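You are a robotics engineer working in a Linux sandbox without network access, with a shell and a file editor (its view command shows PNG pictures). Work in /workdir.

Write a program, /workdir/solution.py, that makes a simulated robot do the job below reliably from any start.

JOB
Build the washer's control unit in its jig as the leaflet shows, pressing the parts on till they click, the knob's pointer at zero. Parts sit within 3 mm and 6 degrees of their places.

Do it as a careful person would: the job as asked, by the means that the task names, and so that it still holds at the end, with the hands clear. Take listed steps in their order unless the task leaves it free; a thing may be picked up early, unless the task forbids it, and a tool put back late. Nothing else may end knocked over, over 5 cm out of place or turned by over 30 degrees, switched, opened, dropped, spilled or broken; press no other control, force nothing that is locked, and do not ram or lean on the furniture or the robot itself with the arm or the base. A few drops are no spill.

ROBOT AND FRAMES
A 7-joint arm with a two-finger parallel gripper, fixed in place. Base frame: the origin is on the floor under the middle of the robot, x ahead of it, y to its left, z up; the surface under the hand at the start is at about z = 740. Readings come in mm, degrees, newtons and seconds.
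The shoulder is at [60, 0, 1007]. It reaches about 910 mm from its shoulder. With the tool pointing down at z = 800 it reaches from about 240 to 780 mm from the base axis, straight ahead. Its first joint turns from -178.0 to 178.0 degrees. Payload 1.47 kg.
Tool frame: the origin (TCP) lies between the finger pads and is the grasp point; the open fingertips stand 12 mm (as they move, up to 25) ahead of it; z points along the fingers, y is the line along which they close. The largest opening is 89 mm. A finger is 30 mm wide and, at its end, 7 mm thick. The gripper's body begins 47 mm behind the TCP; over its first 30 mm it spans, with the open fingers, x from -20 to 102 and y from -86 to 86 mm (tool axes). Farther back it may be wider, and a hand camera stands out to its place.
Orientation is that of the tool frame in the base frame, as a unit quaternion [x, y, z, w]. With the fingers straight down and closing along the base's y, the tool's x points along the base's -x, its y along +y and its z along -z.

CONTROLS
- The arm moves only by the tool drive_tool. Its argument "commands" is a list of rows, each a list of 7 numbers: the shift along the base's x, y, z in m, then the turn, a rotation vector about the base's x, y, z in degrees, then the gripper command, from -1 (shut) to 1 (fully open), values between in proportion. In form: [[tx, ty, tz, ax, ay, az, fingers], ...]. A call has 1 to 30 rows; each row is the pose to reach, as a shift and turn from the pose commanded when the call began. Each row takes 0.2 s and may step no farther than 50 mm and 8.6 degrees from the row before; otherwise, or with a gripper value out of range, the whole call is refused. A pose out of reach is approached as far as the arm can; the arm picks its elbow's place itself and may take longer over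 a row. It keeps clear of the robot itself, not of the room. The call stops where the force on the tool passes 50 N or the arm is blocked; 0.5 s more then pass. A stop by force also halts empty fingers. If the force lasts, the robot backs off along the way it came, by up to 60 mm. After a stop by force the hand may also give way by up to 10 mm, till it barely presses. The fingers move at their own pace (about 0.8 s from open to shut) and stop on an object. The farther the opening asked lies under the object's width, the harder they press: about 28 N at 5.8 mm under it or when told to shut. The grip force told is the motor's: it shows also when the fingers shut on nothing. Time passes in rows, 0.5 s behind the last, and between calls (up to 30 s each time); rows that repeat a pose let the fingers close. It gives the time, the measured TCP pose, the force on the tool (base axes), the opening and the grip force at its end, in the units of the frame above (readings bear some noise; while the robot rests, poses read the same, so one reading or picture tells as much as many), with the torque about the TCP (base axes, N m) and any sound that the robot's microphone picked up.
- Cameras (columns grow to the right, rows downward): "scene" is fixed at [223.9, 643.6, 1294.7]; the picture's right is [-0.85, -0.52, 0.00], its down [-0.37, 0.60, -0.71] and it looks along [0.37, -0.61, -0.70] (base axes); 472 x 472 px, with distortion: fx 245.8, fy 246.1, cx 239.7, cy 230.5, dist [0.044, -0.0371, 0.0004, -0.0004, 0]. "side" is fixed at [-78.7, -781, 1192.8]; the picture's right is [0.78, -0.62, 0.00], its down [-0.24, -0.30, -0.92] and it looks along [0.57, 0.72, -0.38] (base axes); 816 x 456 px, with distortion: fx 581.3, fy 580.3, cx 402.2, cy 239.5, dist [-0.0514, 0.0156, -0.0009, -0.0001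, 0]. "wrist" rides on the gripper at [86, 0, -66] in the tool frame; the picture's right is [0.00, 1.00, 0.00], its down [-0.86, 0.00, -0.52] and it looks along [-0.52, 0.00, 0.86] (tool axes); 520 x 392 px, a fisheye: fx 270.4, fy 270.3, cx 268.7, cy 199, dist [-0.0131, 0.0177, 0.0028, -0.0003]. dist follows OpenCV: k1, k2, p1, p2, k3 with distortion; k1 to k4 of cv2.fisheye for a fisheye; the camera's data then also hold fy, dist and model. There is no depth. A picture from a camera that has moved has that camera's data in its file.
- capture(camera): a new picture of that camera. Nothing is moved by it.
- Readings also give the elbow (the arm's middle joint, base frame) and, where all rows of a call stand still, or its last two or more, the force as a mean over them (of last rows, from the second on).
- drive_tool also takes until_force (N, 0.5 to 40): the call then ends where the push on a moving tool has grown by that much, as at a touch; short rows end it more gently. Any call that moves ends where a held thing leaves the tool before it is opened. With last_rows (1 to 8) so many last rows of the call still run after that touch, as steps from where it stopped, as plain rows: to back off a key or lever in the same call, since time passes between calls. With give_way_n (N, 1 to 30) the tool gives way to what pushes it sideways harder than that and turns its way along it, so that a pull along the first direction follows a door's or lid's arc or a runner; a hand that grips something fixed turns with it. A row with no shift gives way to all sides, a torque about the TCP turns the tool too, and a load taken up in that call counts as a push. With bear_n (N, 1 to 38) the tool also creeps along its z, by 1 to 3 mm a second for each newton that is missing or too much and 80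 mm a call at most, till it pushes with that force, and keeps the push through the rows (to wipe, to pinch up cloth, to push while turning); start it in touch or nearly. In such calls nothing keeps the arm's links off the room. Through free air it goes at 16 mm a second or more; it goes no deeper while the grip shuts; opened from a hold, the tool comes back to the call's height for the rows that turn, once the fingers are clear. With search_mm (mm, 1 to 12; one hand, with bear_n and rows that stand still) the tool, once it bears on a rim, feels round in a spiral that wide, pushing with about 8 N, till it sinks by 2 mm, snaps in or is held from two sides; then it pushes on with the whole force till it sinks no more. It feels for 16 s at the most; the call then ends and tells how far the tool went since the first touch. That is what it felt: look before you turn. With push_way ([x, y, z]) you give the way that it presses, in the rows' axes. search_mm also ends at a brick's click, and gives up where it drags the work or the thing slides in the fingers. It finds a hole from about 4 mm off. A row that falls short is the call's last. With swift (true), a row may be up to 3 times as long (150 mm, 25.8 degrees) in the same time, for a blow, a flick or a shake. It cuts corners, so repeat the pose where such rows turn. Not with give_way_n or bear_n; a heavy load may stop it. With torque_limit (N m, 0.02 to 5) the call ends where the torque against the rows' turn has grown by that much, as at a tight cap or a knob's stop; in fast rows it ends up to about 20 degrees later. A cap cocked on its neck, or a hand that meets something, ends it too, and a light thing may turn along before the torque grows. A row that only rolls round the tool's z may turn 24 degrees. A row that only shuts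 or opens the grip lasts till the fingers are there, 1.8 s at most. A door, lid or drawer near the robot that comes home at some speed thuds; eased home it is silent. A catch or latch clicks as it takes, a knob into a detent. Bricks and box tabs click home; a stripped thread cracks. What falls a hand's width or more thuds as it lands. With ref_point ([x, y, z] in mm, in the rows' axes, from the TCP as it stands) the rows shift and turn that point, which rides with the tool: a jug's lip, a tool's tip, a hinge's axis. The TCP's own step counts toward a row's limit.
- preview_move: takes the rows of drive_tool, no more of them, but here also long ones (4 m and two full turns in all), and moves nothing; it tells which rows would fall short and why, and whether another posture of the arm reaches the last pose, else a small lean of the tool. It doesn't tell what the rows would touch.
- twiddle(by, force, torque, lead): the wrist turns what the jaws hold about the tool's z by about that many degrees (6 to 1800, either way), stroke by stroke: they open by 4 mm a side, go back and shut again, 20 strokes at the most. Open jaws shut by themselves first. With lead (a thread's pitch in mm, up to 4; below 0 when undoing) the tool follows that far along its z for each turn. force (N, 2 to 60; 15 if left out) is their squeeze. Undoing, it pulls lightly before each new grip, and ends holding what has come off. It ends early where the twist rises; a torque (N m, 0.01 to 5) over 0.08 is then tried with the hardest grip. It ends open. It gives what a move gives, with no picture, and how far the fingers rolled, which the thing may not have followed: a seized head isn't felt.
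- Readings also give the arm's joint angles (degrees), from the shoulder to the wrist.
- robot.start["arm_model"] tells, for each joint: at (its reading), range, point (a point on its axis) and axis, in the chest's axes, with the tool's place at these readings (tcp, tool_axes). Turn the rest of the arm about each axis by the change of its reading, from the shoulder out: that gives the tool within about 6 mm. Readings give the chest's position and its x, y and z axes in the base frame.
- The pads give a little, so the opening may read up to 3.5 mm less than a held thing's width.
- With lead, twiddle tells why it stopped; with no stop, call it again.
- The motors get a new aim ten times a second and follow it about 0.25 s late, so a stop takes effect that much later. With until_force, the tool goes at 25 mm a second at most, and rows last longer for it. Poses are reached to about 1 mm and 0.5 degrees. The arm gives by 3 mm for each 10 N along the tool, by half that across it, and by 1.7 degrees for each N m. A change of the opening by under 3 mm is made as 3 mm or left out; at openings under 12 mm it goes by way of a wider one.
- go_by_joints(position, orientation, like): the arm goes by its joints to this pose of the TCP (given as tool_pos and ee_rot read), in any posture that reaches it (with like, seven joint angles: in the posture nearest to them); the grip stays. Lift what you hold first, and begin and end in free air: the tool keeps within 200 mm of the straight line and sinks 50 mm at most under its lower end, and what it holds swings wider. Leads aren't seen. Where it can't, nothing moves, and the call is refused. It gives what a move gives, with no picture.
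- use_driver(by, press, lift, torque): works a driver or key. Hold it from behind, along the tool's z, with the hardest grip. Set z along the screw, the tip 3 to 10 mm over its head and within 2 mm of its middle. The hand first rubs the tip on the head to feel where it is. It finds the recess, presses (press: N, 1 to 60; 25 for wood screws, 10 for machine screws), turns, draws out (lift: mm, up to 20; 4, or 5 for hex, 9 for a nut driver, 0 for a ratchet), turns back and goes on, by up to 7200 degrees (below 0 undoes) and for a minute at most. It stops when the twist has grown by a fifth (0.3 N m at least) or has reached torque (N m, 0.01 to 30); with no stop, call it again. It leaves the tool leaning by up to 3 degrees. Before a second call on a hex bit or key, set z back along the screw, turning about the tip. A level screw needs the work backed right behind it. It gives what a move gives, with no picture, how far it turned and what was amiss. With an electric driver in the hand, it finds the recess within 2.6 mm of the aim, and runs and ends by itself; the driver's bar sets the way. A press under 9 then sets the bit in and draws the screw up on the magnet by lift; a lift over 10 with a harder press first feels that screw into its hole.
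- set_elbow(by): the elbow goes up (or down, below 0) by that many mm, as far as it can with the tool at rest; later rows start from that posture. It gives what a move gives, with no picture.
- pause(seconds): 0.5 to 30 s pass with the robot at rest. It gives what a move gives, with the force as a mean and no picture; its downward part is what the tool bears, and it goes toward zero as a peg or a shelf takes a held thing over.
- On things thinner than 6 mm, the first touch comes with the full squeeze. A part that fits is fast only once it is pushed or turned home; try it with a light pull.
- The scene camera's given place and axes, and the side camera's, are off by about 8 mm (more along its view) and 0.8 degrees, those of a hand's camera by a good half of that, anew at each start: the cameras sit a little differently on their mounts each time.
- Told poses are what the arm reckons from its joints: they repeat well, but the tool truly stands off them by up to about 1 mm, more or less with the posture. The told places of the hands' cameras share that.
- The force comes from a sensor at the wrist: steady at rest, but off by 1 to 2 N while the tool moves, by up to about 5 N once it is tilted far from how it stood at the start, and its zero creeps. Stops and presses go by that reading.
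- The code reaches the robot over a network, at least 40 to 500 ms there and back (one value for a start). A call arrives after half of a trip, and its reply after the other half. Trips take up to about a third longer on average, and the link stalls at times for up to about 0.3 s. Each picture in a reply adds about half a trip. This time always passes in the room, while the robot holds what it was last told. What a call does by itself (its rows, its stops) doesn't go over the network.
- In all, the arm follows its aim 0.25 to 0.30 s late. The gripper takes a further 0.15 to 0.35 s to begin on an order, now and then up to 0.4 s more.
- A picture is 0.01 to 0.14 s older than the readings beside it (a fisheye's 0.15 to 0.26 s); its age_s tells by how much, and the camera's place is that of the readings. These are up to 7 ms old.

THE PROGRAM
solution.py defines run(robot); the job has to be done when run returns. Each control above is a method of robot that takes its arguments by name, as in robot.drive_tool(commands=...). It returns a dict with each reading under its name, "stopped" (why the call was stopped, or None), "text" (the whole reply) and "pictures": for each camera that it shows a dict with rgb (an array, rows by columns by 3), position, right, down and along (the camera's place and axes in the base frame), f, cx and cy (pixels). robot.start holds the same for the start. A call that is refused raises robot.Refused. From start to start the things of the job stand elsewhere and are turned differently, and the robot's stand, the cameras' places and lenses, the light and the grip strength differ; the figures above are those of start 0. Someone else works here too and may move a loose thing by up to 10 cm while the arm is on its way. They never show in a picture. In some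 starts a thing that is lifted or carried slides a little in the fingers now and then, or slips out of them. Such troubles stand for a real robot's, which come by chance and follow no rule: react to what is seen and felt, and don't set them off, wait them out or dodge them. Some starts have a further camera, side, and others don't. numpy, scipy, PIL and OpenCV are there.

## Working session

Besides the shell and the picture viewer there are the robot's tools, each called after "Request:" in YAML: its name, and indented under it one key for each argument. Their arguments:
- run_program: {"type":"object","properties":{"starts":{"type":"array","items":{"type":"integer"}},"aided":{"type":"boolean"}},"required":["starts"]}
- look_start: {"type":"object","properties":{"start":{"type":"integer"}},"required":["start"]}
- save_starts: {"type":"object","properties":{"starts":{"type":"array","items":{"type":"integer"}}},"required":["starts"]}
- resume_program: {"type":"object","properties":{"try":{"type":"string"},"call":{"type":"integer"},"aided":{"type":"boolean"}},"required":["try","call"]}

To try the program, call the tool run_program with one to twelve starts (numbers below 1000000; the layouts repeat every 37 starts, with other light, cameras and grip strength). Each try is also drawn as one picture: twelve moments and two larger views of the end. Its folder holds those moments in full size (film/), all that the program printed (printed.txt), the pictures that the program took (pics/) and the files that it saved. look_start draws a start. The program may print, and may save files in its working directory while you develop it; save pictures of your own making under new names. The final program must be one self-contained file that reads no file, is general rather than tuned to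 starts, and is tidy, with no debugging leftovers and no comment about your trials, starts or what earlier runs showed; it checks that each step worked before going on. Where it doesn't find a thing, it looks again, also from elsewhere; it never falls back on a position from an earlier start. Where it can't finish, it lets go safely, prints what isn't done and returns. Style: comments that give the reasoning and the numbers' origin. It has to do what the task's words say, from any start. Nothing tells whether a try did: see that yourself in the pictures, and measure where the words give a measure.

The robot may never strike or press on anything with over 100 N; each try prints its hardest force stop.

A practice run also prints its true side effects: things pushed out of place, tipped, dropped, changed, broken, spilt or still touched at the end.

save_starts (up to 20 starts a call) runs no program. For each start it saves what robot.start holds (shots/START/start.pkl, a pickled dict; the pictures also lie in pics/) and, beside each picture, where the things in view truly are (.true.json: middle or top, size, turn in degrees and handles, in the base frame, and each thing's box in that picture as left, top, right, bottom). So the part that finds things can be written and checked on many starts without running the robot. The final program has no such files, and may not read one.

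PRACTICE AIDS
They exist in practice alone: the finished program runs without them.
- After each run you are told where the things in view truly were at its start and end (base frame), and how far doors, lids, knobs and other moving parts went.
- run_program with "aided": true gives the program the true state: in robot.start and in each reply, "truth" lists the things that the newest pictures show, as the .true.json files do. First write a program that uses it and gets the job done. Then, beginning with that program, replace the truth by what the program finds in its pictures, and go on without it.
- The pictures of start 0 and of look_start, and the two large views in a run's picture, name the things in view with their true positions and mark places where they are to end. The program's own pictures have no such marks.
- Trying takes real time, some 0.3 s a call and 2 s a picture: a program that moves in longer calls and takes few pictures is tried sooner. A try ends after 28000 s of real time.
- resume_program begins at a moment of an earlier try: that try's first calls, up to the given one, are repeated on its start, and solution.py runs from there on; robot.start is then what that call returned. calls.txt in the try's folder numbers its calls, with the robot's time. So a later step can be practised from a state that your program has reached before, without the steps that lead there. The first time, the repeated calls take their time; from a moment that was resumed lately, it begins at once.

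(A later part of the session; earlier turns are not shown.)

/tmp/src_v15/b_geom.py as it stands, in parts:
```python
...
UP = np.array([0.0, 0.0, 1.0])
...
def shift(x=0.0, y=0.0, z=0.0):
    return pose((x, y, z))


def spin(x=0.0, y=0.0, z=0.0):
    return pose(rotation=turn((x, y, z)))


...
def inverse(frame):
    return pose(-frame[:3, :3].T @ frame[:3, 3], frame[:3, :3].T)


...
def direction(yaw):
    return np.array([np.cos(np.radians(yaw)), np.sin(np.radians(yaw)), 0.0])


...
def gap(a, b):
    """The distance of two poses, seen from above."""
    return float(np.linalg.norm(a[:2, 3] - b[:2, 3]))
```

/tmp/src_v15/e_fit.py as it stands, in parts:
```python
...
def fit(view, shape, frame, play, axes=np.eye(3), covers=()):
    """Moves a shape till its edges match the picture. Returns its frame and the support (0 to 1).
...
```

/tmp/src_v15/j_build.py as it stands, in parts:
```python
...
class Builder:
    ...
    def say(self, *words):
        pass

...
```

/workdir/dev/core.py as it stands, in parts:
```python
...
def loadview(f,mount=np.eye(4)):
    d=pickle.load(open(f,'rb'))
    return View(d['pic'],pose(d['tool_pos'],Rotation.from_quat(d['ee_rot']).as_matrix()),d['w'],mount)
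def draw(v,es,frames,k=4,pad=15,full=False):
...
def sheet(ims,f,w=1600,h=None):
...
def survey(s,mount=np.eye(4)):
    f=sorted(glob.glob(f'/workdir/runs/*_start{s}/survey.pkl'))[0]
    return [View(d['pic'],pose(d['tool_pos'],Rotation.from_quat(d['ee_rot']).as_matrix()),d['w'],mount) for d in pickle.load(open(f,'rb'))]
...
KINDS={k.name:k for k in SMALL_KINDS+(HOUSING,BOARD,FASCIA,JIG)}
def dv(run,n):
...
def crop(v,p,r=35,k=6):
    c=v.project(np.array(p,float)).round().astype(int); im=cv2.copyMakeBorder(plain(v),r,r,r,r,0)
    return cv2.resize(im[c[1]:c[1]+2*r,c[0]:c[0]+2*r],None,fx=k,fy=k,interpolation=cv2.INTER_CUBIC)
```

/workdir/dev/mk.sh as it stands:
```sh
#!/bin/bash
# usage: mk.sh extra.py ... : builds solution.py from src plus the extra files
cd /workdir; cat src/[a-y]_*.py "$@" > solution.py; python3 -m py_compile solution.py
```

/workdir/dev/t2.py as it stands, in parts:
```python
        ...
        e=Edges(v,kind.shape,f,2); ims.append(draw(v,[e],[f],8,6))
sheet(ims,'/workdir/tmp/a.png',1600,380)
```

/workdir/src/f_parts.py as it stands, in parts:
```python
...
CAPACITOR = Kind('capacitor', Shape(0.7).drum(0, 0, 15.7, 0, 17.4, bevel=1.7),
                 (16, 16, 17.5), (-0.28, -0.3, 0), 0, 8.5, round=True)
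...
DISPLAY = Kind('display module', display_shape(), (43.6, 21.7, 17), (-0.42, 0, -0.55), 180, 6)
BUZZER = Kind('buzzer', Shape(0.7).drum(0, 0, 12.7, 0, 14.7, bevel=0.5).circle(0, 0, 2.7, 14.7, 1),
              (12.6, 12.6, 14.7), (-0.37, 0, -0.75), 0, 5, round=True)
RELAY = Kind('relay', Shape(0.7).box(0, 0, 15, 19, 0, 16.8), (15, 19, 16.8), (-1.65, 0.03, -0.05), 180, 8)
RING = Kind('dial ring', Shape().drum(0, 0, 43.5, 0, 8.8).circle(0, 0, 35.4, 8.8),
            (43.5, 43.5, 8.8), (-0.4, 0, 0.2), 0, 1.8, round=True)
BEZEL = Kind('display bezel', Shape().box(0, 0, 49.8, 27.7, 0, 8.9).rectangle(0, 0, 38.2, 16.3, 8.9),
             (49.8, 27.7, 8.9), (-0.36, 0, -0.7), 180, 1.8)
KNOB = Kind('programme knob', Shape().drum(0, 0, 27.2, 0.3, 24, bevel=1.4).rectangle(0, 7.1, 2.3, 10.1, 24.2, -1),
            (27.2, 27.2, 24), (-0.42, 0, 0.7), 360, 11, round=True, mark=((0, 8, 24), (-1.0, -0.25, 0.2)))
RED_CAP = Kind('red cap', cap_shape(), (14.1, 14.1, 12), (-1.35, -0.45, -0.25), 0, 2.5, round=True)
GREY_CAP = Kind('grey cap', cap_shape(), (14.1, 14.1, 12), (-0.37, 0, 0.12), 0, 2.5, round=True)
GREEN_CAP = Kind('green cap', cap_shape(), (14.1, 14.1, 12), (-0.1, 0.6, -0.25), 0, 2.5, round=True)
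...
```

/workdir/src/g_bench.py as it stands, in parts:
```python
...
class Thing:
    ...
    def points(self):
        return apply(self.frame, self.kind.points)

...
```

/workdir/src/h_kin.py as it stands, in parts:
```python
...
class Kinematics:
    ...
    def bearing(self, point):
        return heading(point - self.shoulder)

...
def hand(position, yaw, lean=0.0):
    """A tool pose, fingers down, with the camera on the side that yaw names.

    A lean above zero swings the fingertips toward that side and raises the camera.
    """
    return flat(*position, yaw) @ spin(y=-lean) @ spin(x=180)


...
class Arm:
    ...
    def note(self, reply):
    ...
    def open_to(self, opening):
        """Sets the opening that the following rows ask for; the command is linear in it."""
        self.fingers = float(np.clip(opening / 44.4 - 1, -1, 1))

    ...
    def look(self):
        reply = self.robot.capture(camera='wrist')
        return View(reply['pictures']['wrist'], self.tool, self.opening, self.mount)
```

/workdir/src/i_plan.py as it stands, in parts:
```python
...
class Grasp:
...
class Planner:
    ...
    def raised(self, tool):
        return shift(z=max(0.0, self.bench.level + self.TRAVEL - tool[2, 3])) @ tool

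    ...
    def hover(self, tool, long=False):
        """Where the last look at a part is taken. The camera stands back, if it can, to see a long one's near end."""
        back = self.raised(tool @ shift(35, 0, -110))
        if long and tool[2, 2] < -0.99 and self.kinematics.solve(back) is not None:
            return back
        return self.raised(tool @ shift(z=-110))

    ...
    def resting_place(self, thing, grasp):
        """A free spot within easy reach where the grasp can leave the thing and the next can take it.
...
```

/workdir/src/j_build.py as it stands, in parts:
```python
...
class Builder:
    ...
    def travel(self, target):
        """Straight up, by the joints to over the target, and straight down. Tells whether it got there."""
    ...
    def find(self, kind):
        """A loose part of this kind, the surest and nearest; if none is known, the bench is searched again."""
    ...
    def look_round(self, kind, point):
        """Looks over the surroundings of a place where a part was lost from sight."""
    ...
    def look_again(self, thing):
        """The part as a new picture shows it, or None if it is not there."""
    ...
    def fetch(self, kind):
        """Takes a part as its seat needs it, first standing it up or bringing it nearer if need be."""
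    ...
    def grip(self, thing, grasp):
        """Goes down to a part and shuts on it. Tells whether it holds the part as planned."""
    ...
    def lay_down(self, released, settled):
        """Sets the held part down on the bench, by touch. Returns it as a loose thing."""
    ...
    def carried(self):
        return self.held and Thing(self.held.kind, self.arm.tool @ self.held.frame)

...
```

```bash
cd /workdir && python3 - <<'E'
import pickle
print({s:pickle.load(open(f'/workdir/shots/{s}/start.pkl','rb'))['tool_pos'] for s in (1,4,5,8)})
E
cat > dev/exp.py <<'E'

_rests=rests
def rests(kind): return [(a,b,c if c==1 else .3) for a,b,c in _rests(kind)]
def _truth(b,point):
    r=b.arm.robot.capture(camera='wrist'); b.arm.calls+=1; T=r.get('truth') or []; T=T['things'] if isinstance(T,dict) else T
    t=min(T,key=lambda t:np.linalg.norm(np.array(t['centre'])[:2]-point[:2]),default=None)
    b.say('TRUTH',t and (t['name'],np.array(t['centre'])-point,t['tilt'],t['size']))
def flip_all(b):
    arm,planner=b.arm,b.planner
    for kind in (RED_CAP,CAPACITOR,BUZZER,RELAY,DISPLAY,KNOB,BEZEL,RING,GREY_CAP):
        b.say('=====',kind.name)
        try:
            thing=b.find(kind); plan=planner.plan(thing,arm.joints); arm.open_to(plan[0].opening)
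            b.travel(planner.hover(plan[0].tool)); thing=b.look_again(thing)
            thing.frame=thing.frame@shift(z=kind.size[2]+kind.points[:,2].min())@spin(x=180)
            for _ in range(4):
                if thing.upright: break
                plan=planner.plan(thing,arm.joints); arm.open_to(plan[0].opening); b.travel(planner.hover(plan[0].tool)); v=b.look()
                for _ in range(2): thing.frame,s=fit(v,kind.shape,thing.frame,(6,6,0,0,0,0 if kind.round and abs(thing.frame[2,2])>.9 else 12))
                grasp,place=planner.plan(thing,arm.joints); b.say('flip',thing,s,grasp,grasp.swing); _truth(b,thing.middle)
                b.travel(planner.hover(grasp.tool))
                if not b.grip(thing,grasp): break
                thing=b.lay_down(*place)
            arm.open_to(50); bearing=b.kinematics.bearing(thing.middle)
            for yaw,h in ((0,150),(120,90)):
                b.travel(hand(thing.middle+h*UP,bearing+yaw)); b.look(); b.say('VIEW',kind.name,thing.middle)
            _truth(b,thing.middle); thing.belief=0
        except (Dropped,TypeError,AttributeError,Stuck) as e: b.held=None; b.say('EXC',repr(e))
def drop_all(b):
    arm,planner=b.arm,b.planner; rng=np.random.default_rng(int(b.bench.jig[0,3]))
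    for kind in (RED_CAP,CAPACITOR,BUZZER,RELAY,RELAY,RELAY,DISPLAY,KNOB,BEZEL,RING,GREY_CAP,GREY_CAP,GREY_CAP,GREEN_CAP):
        b.say('=====',kind.name)
        try:
            b.fetch(kind); thing=b.carried(); p=planner.resting_place(thing,Grasp(arm.tool,b.grasp.width,'shift'))[0]
            tool=planner.raised(p@inverse(b.held.frame)); d=direction(b.kinematics.bearing(tool[:3,3])+rng.choice((-90,90))); step=rng.uniform(15,48)
            b.travel(shift(*(-6*step*d))@tool); b.held=arm.load=None
            rows=[[*(k*step*d/1000),0,0,0,-1 if k<2 else 1] for k in range(1,8)]
            arm.note(arm.robot.drive_tool(commands=[[float(x) for x in r] for r in rows])); arm.aim=arm.tool
            b.say('let fall at',step*5,tool[:3,3]); b.look_round(kind,tool[:3,3])
            r=arm.robot.capture(camera='scene'); arm.calls+=1; T=r['truth']; T=T['things'] if isinstance(T,dict) else T
            for t in T:
                if kind.name.split()[-1] in t['name']: b.say('TRUTH',t['name'],np.array(t['centre'])-tool[:3,3],t['tilt'])
            for t in b.bench.things:
                if t.kind is kind and gap(t.frame,tool)<200 and not t.upright: t.belief=0
        except (Dropped,TypeError,AttributeError,Stuck) as e: b.held=None; b.say('EXC',repr(e))
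def _run(robot):
    b=Builder(robot); b.survey()
    (flip_all if round(robot.start['tool_pos'][0]) in FLIP else drop_all)(b)
E
```

```text
{1: [379.5, -96.5, 1089.0], 4: [462.2, 267.6, 1015.1], 5: [317.3, 366.4, 1017.6], 8: [392.0, 358.9, 1029.8]}
```

```bash
cd /workdir && echo "FLIP=(379,380,462)" >> dev/exp.py && dev/mk.sh dev/debug.py dev/exp.py && echo ok
```

```text
ok
```

Request:
run_program:
  starts: [1,4,5,8]
  aided: true

```text
start 1: the program ran to its end; ended at 785 s after 442 calls; force stops 0; side effects: none; picture: runs/016_start1/film.png
truly, at the start (base frame, mm): unit housing middle [417.0, 480.0, 748.0], turned -76.0 degrees; circuit board middle [544.0, 502.0, 750.0], turned -95.0 degrees; purple capacitor middle [427.0, -155.0, 749.0], turned 51.0 degrees; selector switch middle [708.0, 24.0, 751.0], turned -35.0 degrees; display module middle [501.0, -254.0, 748.0], turned 98.0 degrees; buzzer middle [553.0, -300.0, 748.0], turned 17.0 degrees; relay middle [453.0, -361.0, 748.0], turned 141.0 degrees; relay middle [439.0, -116.0, 748.0], turned -21.0 degrees; relay middle [676.0, 117.0, 748.0], turned -138.0 degrees; fascia middle [744.0, 506.0, 753.0], turned -175.0 degrees; display bezel middle [397.0, -361.0, 744.0], turned 132.0 degrees; dial ring middle [435.0, 173.0, 744.0], turned -103.0 degrees; programme knob middle [808.0, -236.0, 752.0], turned -56.0 degrees; red button cap middle [692.0, -96.0, 746.0], turned 148.0 degrees; grey button cap middle [632.0, -79.0, 746.0], turned -95.0 degrees; grey button cap middle [517.0, -367.0, 746.0], turned 107.0 degrees
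truly, at the end (base frame, mm):

start 4: the program ran to its end; ended at 943 s after 508 calls; force stops 0; side effects: none; picture: runs/016_start4/film.png
truly, at the start (base frame, mm): unit housing middle [81.0, 597.0, 748.0], turned -29.0 degrees; circuit board middle [195.0, 641.0, 750.0], turned -48.0 degrees; purple capacitor middle [559.0, 179.0, 749.0], turned 157.0 degrees; selector switch middle [585.0, 129.0, 751.0], turned 39.0 degrees; display module middle [649.0, 46.0, 748.0], turned -57.0 degrees; buzzer middle [333.0, 309.0, 748.0], turned 38.0 degrees; relay middle [688.0, 405.0, 748.0], turned 19.0 degrees; relay middle [589.0, 505.0, 748.0], turned 118.0 degrees; relay middle [697.0, 295.0, 748.0], turned 12.0 degrees; fascia middle [296.0, 742.0, 753.0], turned 161.0 degrees; display bezel middle [502.0, 160.0, 744.0], turned 55.0 degrees; dial ring middle [476.0, 548.0, 744.0], turned 28.0 degrees; programme knob middle [734.0, 252.0, 752.0], turned -88.0 degrees; red button cap middle [583.0, 266.0, 746.0], turned -47.0 degrees; grey button cap middle [435.0, 590.0, 746.0], turned 100.0 degrees; grey button cap middle [417.0, 272.0, 746.0], turned 170.0 degrees
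truly, at the end (base frame, mm):

start 5: the program ran to its end; ended at 564 s after 389 calls; force stops 0; side effects: wj trim on the floor; picture: runs/016_start5/film.png
truly, at the start (base frame, mm): unit housing middle [114.0, 434.0, 748.0], turned 126.0 degrees; circuit board middle [147.0, 568.0, 750.0], turned -43.0 degrees; purple capacitor middle [493.0, 174.0, 749.0], turned -64.0 degrees; selector switch middle [534.0, 235.0, 751.0], turned 30.0 degrees; display module middle [711.0, 157.0, 748.0], turned -57.0 degrees; buzzer middle [516.0, 65.0, 748.0], turned 36.0 degrees; relay middle [257.0, 280.0, 748.0], turned -154.0 degrees; relay middle [667.0, 409.0, 748.0], turned -105.0 degrees; relay middle [496.0, 448.0, 748.0], turned 68.0 degrees; fascia middle [264.0, 688.0, 753.0], turned 144.0 degrees; display bezel middle [387.0, 216.0, 744.0], turned -26.0 degrees; dial ring middle [554.0, -31.0, 744.0], turned 109.0 degrees; programme knob middle [693.0, 222.0, 752.0], turned -173.0 degrees; red button cap middle [697.0, 327.0, 746.0], turned -61.0 degrees; grey button cap middle [807.0, 222.0, 746.0], turned -158.0 degrees; grey button cap middle [576.0, 334.0, 746.0], turned -165.0 degrees
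truly, at the end (base frame, mm): unit housing middle [114.0, 434.0, 748.0], turned 126.0 degrees; circuit board middle [147.0, 568.0, 750.0], turned -43.0 degrees; purple capacitor middle [540.0, 95.0, 749.0], turned 153.0 degrees; selector switch middle [511.0, 228.0, 751.0], turned 17.0 degrees; display module middle [553.0, 240.0, 748.0], turned 104.0 degrees; buzzer middle [630.0, -130.0, 747.0], turned -148.0 degrees; relay middle [257.0, 280.0, 748.0], turned -154.0 degrees; relay middle [667.0, 409.0, 748.0], turned -105.0 degrees; relay middle [585.0, 258.0, 748.0], turned 28.0 degrees; fascia middle [264.0, 688.0, 753.0], turned 144.0 degrees; display bezel middle [457.0, 134.0, 744.0], turned 69.0 degrees; dial ring middle [317.0, -281.0, 4.0], turned 151.0 degrees; programme knob middle [698.0, -71.0, 752.0], turned -30.0 degrees; red button cap middle [644.0, 176.0, 746.0], turned -3.0 degrees; grey button cap middle [807.0, 222.0, 746.0], turned -158.0 degrees; grey button cap middle [754.0, 93.0, 747.0], turned 82.0 degrees

start 8: the program ran to its end; ended at 518 s after 308 calls; force stops 0; side effects: none; picture: runs/016_start8/film.png
truly, at the start (base frame, mm): unit housing middle [365.0, 544.0, 748.0], turned -92.0 degrees; circuit board middle [394.0, 277.0, 750.0], turned 6.0 degrees; purple capacitor middle [586.0, -347.0, 749.0], turned -17.0 degrees; selector switch middle [340.0, 185.0, 751.0], turned 148.0 degrees; display module middle [338.0, -69.0, 748.0], turned 94.0 degrees; buzzer middle [546.0, -195.0, 748.0], turned 40.0 degrees; relay middle [323.0, 128.0, 748.0], turned -107.0 degrees; relay middle [393.0, -399.0, 748.0], turned -84.0 degrees; relay middle [612.0, 30.0, 748.0], turned 76.0 degrees; fascia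 middle [607.0, 468.0, 753.0], turned 32.0 degrees; display bezel middle [599.0, -92.0, 744.0], turned -50.0 degrees; dial ring middle [296.0, 73.0, 744.0], turned 5.0 degrees; programme knob middle [735.0, -257.0, 752.0], turned 38.0 degrees; red button cap middle [380.0, -308.0, 746.0], turned 169.0 degrees; grey button cap middle [339.0, -440.0, 746.0], turned 109.0 degrees; grey button cap middle [536.0, 78.0, 746.0], turned -162.0 degrees
truly, at the end (base frame, mm): unit housing middle [365.0, 544.0, 748.0], turned -92.0 degrees; circuit board middle [394.0, 277.0, 750.0], turned 6.0 degrees; purple capacitor middle [555.0, -222.0, 749.0], turned 176.0 degrees; selector switch middle [340.0, 185.0, 751.0], turned 148.0 degrees; display module middle [506.0, -190.0, 748.0], turned 15.0 degrees; buzzer middle [573.0, -241.0, 756.0], turned 115.0 degrees; relay middle [644.0, 305.0, 749.0], turned 168.0 degrees; relay middle [393.0, -399.0, 748.0], turned -84.0 degrees; relay middle [619.0, 75.0, 747.0], turned 3.0 degrees; fascia middle [607.0, 468.0, 753.0], turned 32.0 degrees; display bezel middle [586.0, -244.0, 744.0], turned -123.0 degrees; dial ring middle [574.0, -157.0, 744.0], turned -12.0 degrees; programme knob middle [644.0, -154.0, 752.0], turned 99.0 degrees; red button cap middle [517.0, -252.0, 746.0], turned -13.0 degrees; grey button cap middle [339.0, -440.0, 746.0], turned 109.0 degrees; grey button cap middle [554.0, 239.0, 746.0], turned -146.0 degrees
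```

```bash
cd /workdir && for s in 1 4; do grep -vE "stock|calib|VIEW|refitted|seen" runs/016_start$s/log.txt | sed 's/  */ /g' | cut -c1-140; done | head -190
```

```text
 60.2 c55 v15 ===== red cap
 78.6 c62 v17 flip <red cap [691.2 -96.6] -63 LYING b=0.57> 0.87 <flip yaw -105 lean 62/0> -65
 78.6 c63 v17 TRUTH (red button cap [ 0.79 0.61 -0.22] 0 (14.00 14.00 12.00))
 89.4 c68 v17 gripped 14.10 14.10 27.80 [ 0.2 0.07 -0.46]
 95.0 c70 !! the held thing left the tool; the commanded pose is now the measured one ['heard: thud'] 0.0
 95.0 c70 v17 EXC Dropped()
 95.0 c70 v17 ===== capacitor
 106.4 c76 v19 flip <capacitor [ 425.1 -155.5] -63 LYING b=0.51> 0.48 <flip yaw -120 lean 50/0> -65
 106.4 c77 v19 TRUTH (purple capacitor [1.87 0.48 0.03] 0 (16.00 16.00 18.00))
 116.9 c82 v19 gripped 15.60 16 28.60 [ 0.07 0.51 -0.2 ]
 127.6 c86 v19 laid [ 0.26 -0.12 1.15] (0.00 0.00 0.10) 15.60
 134.4 c92 v20 flip <capacitor [ 430.2 -193.9] 31 LYING b=1.00> 0.62 <flip yaw 31 lean 50/0> -65
 134.4 c93 v20 TRUTH (purple capacitor [-0.73 -0.55 -0.06] 90 (16.00 16.00 18.00))
 141.9 c98 v20 gripped 16.10 16 27.30 [ 0.16 0.22 -0.42]
 149.1 c102 v20 laid [ 0.06 0.36 -0.25] (-0.40 0.20 0.30) 16.10
 162.1 c112 v22 TRUTH (purple capacitor [-6.66 1.05 0.03] 180 (16.00 16.00 18.00))
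 162.1 c112 v22 ===== buzzer
 174.0 c119 v24 flip <buzzer [ 553.6 -299.6] -63 LYING b=0.66> 0.83 <flip yaw -210 lean 62/0> -65
 174.0 c120 v24 TRUTH (buzzer [-0.56 -0.37 0.43] 0 (13.00 13.00 15.00))
 183.6 c125 v24 gripped 12.80 12.60 28.00 [ 0.33 -0.19 0.21]
 192.6 c129 v24 laid [0.18 0.41 0.67] (-0.10 0.10 0.50) 12.80
 199.3 c135 v25 flip <buzzer [ 537.3 -310. ] -122 LYING b=1.00> 0.76 <flip yaw -122 lean 62/0> -65
 199.3 c136 v25 TRUTH (buzzer [0.53 0.23 0.44] 90 (13.00 13.00 15.00))
 206.7 c141 v25 gripped 12.80 12.60 28.00 [ 0.46 -0.44 0.08]
 208.3 c142 v25 !! REFUSED it found no way there; nothing moved [ 517.87 -317.72 890.17] [-35.27 19.13 0. 105.93 1.97 52.38 147.58] [ -57.7 
 244.7 c149 v25 laid [-0.2 0.13 -1.75] (-0.20 0.60 0.60) 12.80
 257.6 c159 v27 TRUTH (buzzer [-5.35 1.74 -0.57] 180 (13.00 13.00 15.00))
 257.6 c159 v27 ===== relay
 265.2 c166 v29 flip <relay [676.1 117.5] -22 LYING b=0.70> 0.91 <shift yaw -138 lean 0/0> 0.00
 265.2 c167 v29 TRUTH (relay [-0.11 -0.51 -0.62] 0 (15.00 19.00 17.00))
 272.7 c172 v29 gripped 18.70 19 28.20 [ 0.17 -0.51 -0.02]
 281.6 c176 v29 laid [ 0.64 0.17 -0.1 ] (-0.70 0.00 1.00) 18.70
 292.1 c182 v30 flip <relay [680.8 110.3] -143 LYING b=1.00> 0.94 <flip yaw -80 lean 50/0> -65
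 292.1 c183 v30 TRUTH (relay [ 0.16 -0.3 -0.62] 0 (15.00 19.00 17.00))
 299.9 c188 v30 gripped 18.70 19 28.00 [0.43 0.29 0.15]
 309.0 c192 v30 laid [-0.05 -0.15 0.18] (-0.60 -0.30 0.70) 18.70
 316.9 c198 v31 flip <relay [571.4 -89.6] 170 LYING b=1.00> 0.76 <flip yaw -190 lean 50/0> -65
 316.9 c199 v31 TRUTH (relay [-0.17 -0.89 -0.72] 90 (15.00 19.00 17.00))
 324.3 c204 v31 gripped 18.70 19 27.70 [-0.18 0.05 0.35]
 325.9 c205 v31 !! REFUSED it found no way there; nothing moved [547.62 -93.81 890.22] [-13.08 3.35 0. 130.61 14.54 34.25 135.73] [-10.7 6. 
 348.5 c210 v31 laid [-0.23 0.21 -0.13] (-0.40 0.30 0.80) 18.70
 361.5 c220 v33 TRUTH (relay [-4.05 -0.44 -0.62] 180 (15.00 19.00 17.00))
 361.5 c220 v33 ===== display module
 368.4 c227 v35 flip <display module [ 500.5 -254. ] 34 LYING b=0.65> 0.81 <flip yaw -82 lean -28/0> 90
 368.4 c228 v35 TRUTH (display module [ 0.47 -0.03 -0.72] 0 (44.00 22.00 17.00))
 375.8 c233 v35 gripped 22.00 21.70 28.00 [-0.36 -0.45 0.01]
 377.2 c234 v35 !! REFUSED it found no way there; nothing moved [ 513.05 -234.84 890.16] [ -4.91 32.11 0. 99.91 -53.14 87.92 137.69] [-20.4 
 408.6 c241 v35 laid [-0.11 0.14 1.01] (-0.20 0.10 0.80) 22.00
 416.0 c247 v36 flip <display module [ 505.6 -248. ] -120 LYING b=1.00> 0.66 <flip yaw 60 lean -28/0> 90
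 416.0 c248 v36 TRUTH (display module [-0.35 1.37 -0.02] 90 (44.00 22.00 17.00))
 423.3 c253 v36 gripped 22.00 21.70 27.70 [-0.14 0.14 0.41]
 433.4 c258 v36 laid [-0.06 0.13 0.66] (-0.10 -0.30 0.50) 22.00
 446.5 c268 v38 TRUTH None
 446.5 c268 v38 ===== programme knob
 458.0 c275 v40 flip <programme knob [ 806.6 -236.6] -120 LYING b=0.58> 0.92 <flip yaw 34 lean -28/0> 90
 458.0 c276 v40 TRUTH None
 470.5 c281 v40 gripped 26.80 27.20 27.70 [ 0.06 -0.09 0.19]
 483.4 c287 v40 laid [ 0.31 -0.02 1.21] (-0.10 0.20 0.90) 26.80
 490.8 c293 v41 flip <programme knob [ 636.3 -176.8] -108 LYING b=1.00> 0.47 <flip yaw 72 lean -28/0> 90
 490.8 c294 v41 TRUTH None
 498.1 c299 v41 gripped 26.40 27.20 27.80 [ 0.33 -0.37 -0.34]
 505.7 c303 v41 laid [0.3 0.15 2.06] (-0.10 0.00 0.50) 26.40
 518.3 c313 v43 TRUTH None
 518.3 c313 v43 ===== display bezel
 529.9 c320 v45 flip <display bezel [ 396.3 -361.2] 69 LYING b=0.63> 0.83 <flip yaw -138 lean 62/0> -90
 529.9 c321 v45 TRUTH None
 538.3 c326 v45 gripped 49.90 49.80 27.80 [ 0.49 -0.2 -0.51]
 539.9 c327 v45 !! REFUSED it found no way there; nothing moved [ 384.66 -417.57 890.26] [-60.31 11.47 0. 120.4 38.7 44.98 82.53] [ -75.9 28
 568.4 c333 v45 laid [ 0.09 -0.22 0.15] (0.00 0.20 1.00) 49.90
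 576.8 c339 v46 flip <display bezel [ 401.3 -413.7] 5 LYING b=1.00> 0.55 <flip yaw -175 lean -28/0> 65
 576.8 c340 v46 TRUTH None
 584.7 c345 v46 gripped 50.40 49.80 28.20 [-0.19 0.03 -0.06]
 594.2 c349 v46 laid [0.3 0.43 0.99] (0.50 0.20 1.10) 50.40
 607.2 c359 v48 TRUTH None
 607.2 c359 v48 ===== dial ring
 618.4 c367 v50 flip <dial ring [434.6 172.7] -63 LYING b=0.72> 0.72 <flip yaw -105 lean 62/0> -90
 618.4 c368 v50 TRUTH None
 628.3 c373 v50 gripped 44.00 43.50 27.70 [0.27 0.24 0.15]
 629.6 c374 !! stopped in row 5: the held thing left the tool; the commanded pose is now the measured one [] 31.9
 629.6 c374 v50 EXC Dropped()
 629.6 c374 v50 ===== grey cap
 658.2 c380 v52 flip <grey cap [669.3 172.3] -63 LYING b=0.62> 0.73 <shift yaw -150 lean 0/0> 0.00
 658.2 c381 v52 TRUTH None
 678.3 c386 v52 gripped 14.10 14.10 27.40 [ 0.29 0.28 -0.7 ]
 686.9 c390 v52 laid [ 0.33 0.11 -0. ] (-0.30 -0.70 0.70) 14.10
 699.1 c396 v53 flip <grey cap [700.2 160.3] -169 LYING b=1.00> 0.68 <flip yaw -91 lean 62/0> -65
 699.1 c397 v53 TRUTH None
 708.6 c402 v53 gripped 14.10 14.10 27.60 [ 3.25 0.69 -0.06]
 710.2 c403 v53 !! REFUSED it found no way there; nothing moved [416.69 260.78 890.21] [ 35.09 -0.42 0. 131.27 3.6 47.84 114.71] [ -8. 46.4 
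 749.4 c411 v53 laid [0.01 0.02 0.37] (-0.20 -0.50 0.60) 13.60
 757.0 c417 v54 flip <grey cap [417.4 269.3] 106 LYING b=1.00> 0.59 <flip yaw -254 lean 62/0> -65
 757.0 c418 v54 TRUTH None
 764.7 c423 v54 gripped 14.30 14.10 28.20 [-0.12 -0.27 -0.21]
 772.0 c427 v54 laid [-0.09 0.01 -0.18] (0.00 -0.20 0.70) 14.10
 785.0 c437 v56 TRUTH None
 785.0 c437 v56 END 761.31 84.47
 71.1 c56 v15 ===== red cap
 92.7 c63 v17 flip <red cap [582.1 265.7] -63 LYING b=0.52> 0.77 <flip yaw -60 lean 62/0> -65
 92.7 c64 v17 TRUTH (red button cap [0.89 0.26 0.19] 0 (14.00 14.00 12.00))
 103.5 c69 v17 gripped 13.60 14.10 28.00 [-0.2 0.03 0.05]
 113.2 c73 v17 laid [ 0.38 -0.01 0.28] (0.00 -0.40 0.40) 13.60
 121.9 c79 v18 flip <red cap [551.2 239.7] -152 LYING b=1.00> 0.69 <flip yaw -152 lean 62/0> -65
 121.9 c80 v18 TRUTH (red button cap [0.12 0.13 0.24] 90 (14.00 14.00 12.00))
 130.3 c85 v18 gripped 14.00 14.10 28.50 [0.41 0.03 0.15]
 132.1 c86 v18 !! REFUSED it found no way there; nothing moved [537.77 225.51 889.81] [ 24.74 13.99 0. 113.25 2.03 50.21 147.47] [ 21.1 19.3
 160.0 c92 v18 laid [-0.31 -0.04 -0.2 ] (0.30 -0.50 0.60) 14.00
 173.8 c102 v20 TRUTH (red button cap [-2.35 -4.72 0.59] 180 (14.00 14.00 12.00))
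 173.8 c102 v20 ===== capacitor
 185.7 c109 v22 flip <capacitor [558.6 179.1] -63 LYING b=0.51> 0.49 <flip yaw -150 lean 50/0> -65
 185.7 c110 v22 TRUTH (purple capacitor [ 0.39 -0.05 0.44] 0 (16.00 16.00 18.00))
 195.2 c115 v22 gripped 15.60 16 28.10 [-0.14 -0.13 0.01]
 196.7 c116 v22 !! REFUSED it found no way there; nothing moved [513.64 134.83 889.81] [ 11.78 2.7 0. 129.4 20.12 43.53 99.63] [ 0.6 9.9 7.6
 221.9 c121 v22 laid [-0.84 -0.03 6.3 ] (-0.40 0.30 0.10) 15.60
 230.0 c127 v23 flip <capacitor [503.8 136.4] 75 LYING b=1.00> 0.37 <flip yaw 75 lean 50/0> -65
 230.0 c128 v23 TRUTH (purple capacitor [-1.12 0.18 0.34] 90 (16.00 16.00 18.00))
 238.3 c133 v23 gripped 16.10 16 28.20 [ 0.03 -0.09 0.35]
 245.8 c137 v23 laid [0.4 0.03 6.67] (-0.60 -0.10 0.20) 16.10
 259.7 c147 v25 TRUTH (purple capacitor [-4.51 -7.33 0.44] 180 (16.00 16.00 18.00))
 259.7 c147 v25 ===== buzzer
 274.5 c154 v27 flip <buzzer [332.2 308.2] -63 LYING b=0.67> 0.81 <flip yaw -60 lean 62/0> -65
 274.5 c155 v27 TRUTH (buzzer [0.82 0.79 0.84] 0 (13.00 13.00 15.00))
 286.1 c160 v27 gripped 12.90 12.60 28.00 [-0.56 -0.06 0.65]
 287.8 c161 v27 !! REFUSED it found no way there; nothing moved [338.81 314.32 889.8 ] [ 47.14 -3.37 0. 134.29 3.96 49.3 84.55] [ 9.2 7.1 9.
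 320.6 c168 v27 laid [0.39 0.18 0.47] (-0.60 -0.30 -0.30) 12.90
 328.4 c174 v28 flip <buzzer [336.4 315.8] 137 LYING b=1.00> 0.75 <flip yaw -223 lean 62/0> -65
 328.4 c175 v28 TRUTH (buzzer [-0.05 0.23 0.85] 90 (13.00 13.00 15.00))
 336.8 c180 v28 gripped 12.90 12.60 28.10 [-0.17 -0.19 0.38]
 344.5 c184 v28 laid [-0.45 -0.29 0.42] (-0.70 -0.90 0.30) 12.90
 358.7 c194 v30 TRUTH (buzzer [-2.25 -6.72 -0.16] 180 (13.00 13.00 15.00))
 358.7 c194 v30 ===== relay
 369.2 c201 v32 flip <relay [588. 504.9] 57 LYING b=0.70> 0.87 <shift yaw -149 lean 10/0> 0.00
 369.2 c202 v32 TRUTH (relay [ 0.99 0.13 -0.21] 0 (15.00 19.00 17.00))
 380.1 c207 v32 gripped 15.20 15 28.20 [-0.26 -0.28 -0.11]
 390.1 c211 v32 laid [ 0.87 0. -0.2 ] (-0.30 -1.10 0.10) 15.20
 398.2 c217 v33 flip <relay [605. 314.8] -164 LYING b=1.00> 0.90 <flip yaw -90 lean 62/0> -65
 398.2 c218 v33 TRUTH (relay [ 1.05 0.18 -0.21] 0 (15.00 19.00 17.00))
 406.6 c223 v33 gripped 18.90 19 28.20 [-0.02 -0.36 0.2 ]
 416.1 c227 v33 laid [0.18 0.18 0.35] (-0.60 -0.40 0.20) 18.90
 424.2 c233 v34 flip <relay [599.1 218.5] -158 LYING b=1.00> 0.77 <flip yaw -158 lean 50/0> -65
 424.2 c234 v34 TRUTH (relay [ 0.69 -0.4 -0.31] 90 (15.00 19.00 17.00))
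 432.5 c239 v34 gripped 18.90 19 28.30 [-0. -0.46 0.08]
 434.3 c240 v34 !! REFUSED it found no way there; nothing moved [578.9 201.24 889.81] [ 19.08 13.54 0. 117.35 13.46 37.19 137.18] [ 22.4 14.
 457.4 c245 v34 laid [0.3 0.46 0.86] (-1.10 -0.10 0.00) 18.90
 471.5 c255 v36 TRUTH (relay [-3.49 -3.53 -0.21] 180 (15.00 19.00 17.00))
 471.5 c255 v36 ===== display module
 483.7 c262 v38 flip <display module [648.7 45.9] 60 LYING b=0.60> 0.77 <flip yaw -237 lean -28/0> 90
 483.7 c263 v38 TRUTH (display module [ 0.28 0.09 -0.31] 0 (44.00 22.00 17.00))
 492.4 c268 v38 gripped 22.10 21.70 28.40 [-0.18 -0.05 0.36]
 502.7 c272 v38 laid [-0.13 0.42 0.91] (-1.10 -0.50 1.10) 22.10
 510.7 c278 v39 flip <display module [597.2 48.6] 95 LYING b=1.00> 0.47 <flip yaw -85 lean -28/0> 90
 510.7 c279 v39 TRUTH (display module [ 0.51 -0.06 0.39] 90 (44.00 22.00 17.00))
 518.7 c284 v39 gripped 22.10 21.70 28.10 [-0.69 -0.29 0.02]
 520.2 c285 v39 !! REFUSED it found no way there; nothing moved [595.29 72.72 889.77] [ 29.28 36.34 0. 93.28 -54.24 88.24 134.93] [ 19.6 22.
 546.1 c291 v39 laid [ 0.17 -0.25 0.86] (0.20 -1.10 0.20) 22.10
 559.9 c301 v41 TRUTH (display module [-0.04 0.55 -0.31] 180 (44.00 22.00 17.00))
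 559.9 c301 v41 ===== programme knob
 572.8 c308 v43 flip <programme knob [733.1 251.6] -150 LYING b=0.53> 0.91 <flip yaw -161 lean 62/0> -90
 572.8 c309 v43 TRUTH (programme knob [0.94 0.39 0.19] 0 (27.00 27.00 24.00))
 582.9 c314 v43 gripped 26.90 27.20 28.30 [ 0.29 0.1 -0.47]
 594.0 c319 v43 laid [-0.29 -0.04 1.25] (0.00 -0.80 0.50) 26.90
 603.6 c325 v44 flip <programme knob [701.1 148.6] 103 LYING b=1.00> 0.50 <flip yaw -77 lean -28/0> 90
 603.6 c326 v44 TRUTH (programme knob [ 0.56 -1.32 -0.41] 90 (27.00 27.00 24.00))
 611.7 c331 v44 gripped 26.50 27.20 27.80 [-0.4 0.19 0.27]
 624.6 c337 v44 laid [0.88 0.27 2.09] (-1.40 0.60 -0.10) 26.50
 638.4 c347 v46 TRUTH (programme knob [0.57 0.6 0.49] 180 (27.00 27.00 24.00))
 638.4 c347 v46 ===== display bezel
 649.8 c354 v48 flip <display bezel [514.8 105.2] -27 LYING b=0.68> 0.81 <flip yaw -53 lean 62/0> -90
 649.8 c355 v48 TRUTH (display bezel [ 0.16 -0.25 -0.26] 0 (50.00 28.00 9.00))
 658.7 c360 v48 gripped 49.90 49.80 28.00 [-0.21 -0.2 0.29]
 667.5 c364 v48 laid [0.57 0.18 0.05] (-0.80 0.00 -0.10) 49.90
 676.7 c370 v49 flip <display bezel [487.8 211.2] -4 LYING b=1.00> 0.59 <flip yaw -184 lean -28/0> 65
 676.7 c371 v49 TRUTH (display bezel [-0.2 0.17 0.34] 90 (50.00 28.00 9.00))
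 685.6 c376 v49 gripped 49.90 49.80 27.80 [ 0.01 0.37 -0.17]
 695.6 c380 v49 laid [0.16 0.09 0.08] (0.20 -1.40 1.20) 49.90
 710.2 c390 v51 TRUTH (display bezel [ 2.58 -0.42 -0.26] 180 (50.00 28.00 9.00))
 710.2 c390 v51 ===== dial ring
 720.0 c397 v53 flip <dial ring [475.5 548.5] -63 LYING b=0.54> 0.65 <shift yaw -120 lean 0/0> 0.00
 720.0 c398 v53 TRUTH (dial ring [ 0.53 -0.5 -0.21] 0 (44.00 44.00 9.00))
 729.6 c403 v53 gripped 43.90 43.50 27.80 [ 0.08 -0.25 0.05]
 739.1 c407 v53 laid [-0.16 0.25 -0.1 ] (0.00 -0.40 0.20) 43.90
 748.8 c413 v54 flip <dial ring [254.2 438.9] 93 LYING b=1.00> 0.55 <flip yaw -99 lean 62/0> -90
 748.8 c414 v54 TRUTH (dial ring [ 0.81 0.11 -0.21] 0 (44.00 44.00 9.00))
 758.2 c419 v54 gripped 42.30 43.50 27.80 [ 0.58 0.16 -0.13]
 759.9 c420 v54 !! REFUSED it found no way there; nothing moved [238.39 456.8 889.81] [ 66.67 -0.58 0. 139.09 41.54 22.9 110.62] [ 52.9 -5.8
 795.8 c427 v54 laid [0.61 0.4 0.23] (-0.40 -0.50 1.00) 42.30
 804.7 c433 v55 flip <dial ring [235.5 474.9] 112 LYING b=1.00> 0.50 <flip yaw -68 lean -28/0> 90
 804.7 c434 v55 TRUTH (dial ring [-0.86 0.06 0.44] 90 (44.00 44.00 9.00))
 813.8 c439 v55 gripped 43.20 43.50 27.60 [-0.05 0.24 0.39]
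 823.6 c443 v55 laid [-0.03 -0.63 5. ] (-1.40 -0.30 0.10) 43.20
 837.5 c453 v57 TRUTH None
```

```bash
cd /workdir && for s in 5 8; do grep -E "=====|let fall|TRUTH|EXC|DROP|NOTE|Trace" runs/016_start$s/log.txt | sed 's/  */ /g' | cut -d' ' -f5- | cut -c1-100 | awk '/TRUTH/{n=split($0,a,/[][]/); split(a[2],b," "); if (sqrt(b[1]^2+b[2]^2)>220) next} {printf "%s%s", (/=====/?"\n":" | "), $0}'; done
```

```text
===== red cap | let fall at 151.53 [599.26 263.15 889.6 ] | TRUTH purple capacitor [-106.26 -89.15 -140.6 ] 0 | TRUTH red button cap [ 44.74 -87.15 -143.6 ] 0 | TRUTH grey button cap [ 207.74 -41.15 -143.6 ] 0 | TRUTH grey button cap [ -23.26 70.85 -143.6 ] 0
===== capacitor | let fall at 150.09 [505.21 180.03 889.6 ] | TRUTH purple capacitor [ 34.79 -85.03 -140.6 ] 0
===== buzzer | let fall at 180.93 [567.25 53.35 889.6 ] | TRUTH buzzer [ 62.75 -183.35 -142.6 ] 90
===== relay | let fall at 125.46 [497.62 453.16 889.6 ] | TRUTH relay [ 169.38 -44.16 -141.6 ] 0 | TRUTH relay [ 62.38 -57.16 -141.6 ] 0
===== relay | let fall at 81.67 [556.42 387.7 889.6 ] | TRUTH relay [ 110.58 21.3 -141.6 ] 0 | TRUTH relay [ 24.58 -83.7 -141.6 ] 180
===== relay | let fall at 230.95 [599.37 263.14 889.6 ] | TRUTH relay [ 67.63 145.86 -141.6 ] 0 | TRUTH relay [ -24.37 -7.14 -141.6 ] 0
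===== display module | let fall at 167.66 [584.13 130.54 889.6 ] | TRUTH display module [ -31.13 109.46 -141.6 ] 0
===== programme knob | let fall at 104.01 [573.75 167.06 889.6 ]
===== display bezel | let fall at 143.16 [383.36 218.04 889.6 ] | TRUTH display bezel [ 73.64 -84.04 -145.6 ] 0
===== dial ring | let fall at 172.35 [569.93 17.95 889.6 ]
===== grey cap | let fall at 107.33 [582.41 352.32 889.6 ] | TRUTH red button cap [ 61.59 -176.32 -143.6 ] 0 | TRUTH grey button cap [ -49.41 68.68 -143.6 ] 0
===== grey cap | EXC Dropped()
===== grey cap | let fall at 165.68 [596.98 56.35 889.6 ] | TRUTH purple capacitor [ -56.98 38.65 -140.6 ] 0 | TRUTH red button cap [ 47.02 119.65 -143.6 ] 0 | TRUTH grey button cap [ 157.02 36.65 -142.6 ] 86
===== green cap | let fall at 211.27 [599.52 18.75 889.6 ] | TRUTH purple capacitor [ -59.52 76.25 -140.6 ] 0 | TRUTH red button cap [ 44.48 157.25 -143.6 ] 0 | TRUTH grey button cap [ 154.48 74.25 -142.6 ] 86
===== red cap | let fall at 156.47 [ 439.1 -341.2 890.01] | TRUTH purple capacitor [ 146.9 -5.8 -141.01] 0 | TRUTH red button cap [ 77.9 89.2 -144.01] 0 | TRUTH grey button cap [-100.1 -98.8 -144.01] 0
===== capacitor | let fall at 120.67 [ 507.68 -301.82 890.01] | TRUTH purple capacitor [ 48.32 75.82 -141.01] 0
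===== buzzer | let fall at 105.84 [ 544.97 -157.56 890.01] | TRUTH buzzer [ 52.03 58.56 -134.01] 180
===== relay | let fall at 103.98 [555.14 123.57 890.01] | TRUTH relay [ -5.14 82.43 -143.01] 90 | TRUTH relay [ 56.86 -93.57 -142.01] 0
===== relay | let fall at 107.70 [560.85 202.51 890.01] | TRUTH relay [ 83.15 102.49 -141.01] 90 | TRUTH relay [ 51.15 -172.51 -142.01] 0
===== relay | let fall at 79.29 [597.04 56.56 890.01] | TRUTH relay [ 21.96 18.44 -143.01] 90
===== display module | let fall at 95.44 [ 526.03 -115.97 890.01] | TRUTH display module [ -20.03 -74.03 -142.01] 0
===== programme knob | let fall at 101.47 [ 616.24 -224.62 890.01] | TRUTH programme knob [ 27.76 70.62 -138.01] 0
===== display bezel | let fall at 217.47 [592.15 -93.62 890.01] | TRUTH display bezel [ -6.15 -150.38 -146.01] 0
===== dial ring | let fall at 231.30 [569.83 17.82 890.01] | TRUTH dial ring [ 4.17 -174.82 -146.01] 0
===== grey cap | let fall at 101.47 [562.6 88.7 890.01] | TRUTH grey button cap [ 14.4 -79.7 -144.01] 0
===== grey cap | let fall at 209.88 [569.57 17.89 890.01] | TRUTH grey button cap [ -4.57 155.11 -144.01] 0
===== grey cap | let fall at 139.76 [573.16 166.84 890.01] | TRUTH grey button cap [ -19.16 72.16 -144.01] 0
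===== green cap | let fall at 79.36 [ 488.29 -138.95 890.01] | TRUTH purple capacitor [ 66.71 -83.05 -141.01] 0 | TRUTH red button cap [ 28.71 -113.05 -144.01] 0
```

```bash
cd /workdir
cat > dev/t1.py <<'E'
from core import *
import re
ims=[]
for run in ('016_start4',):
    for l in open(f'/workdir/runs/{run}/log.txt'):
        m=re.search(r' v(\d+) (VIEW|flip) <?([a-z ]+) \[(.*?)\]',l)
        if not m: continue
        p=np.array(m.group(4).split(),float); p=np.r_[p[:2],748]; v=dv(run,int(m.group(1)))
        if m.group(2)=='flip' and 'b=1.00' not in l: continue
        r=int(270*KINDS[m.group(3)].size[0]/np.linalg.norm(p-v.eye)*.7)+10
        im=cv2.resize(crop(v,p,r,1),(200,200),interpolation=cv2.INTER_CUBIC); cv2.putText(im,m.group(3)[:9]+m.group(1),(2,12),0,.45,(0,255,255)); ims.append(im)
sheet(ims,'/tmp/a.png',1600)
E
cd dev && python3 t1.py
```

```text
(no output)
```

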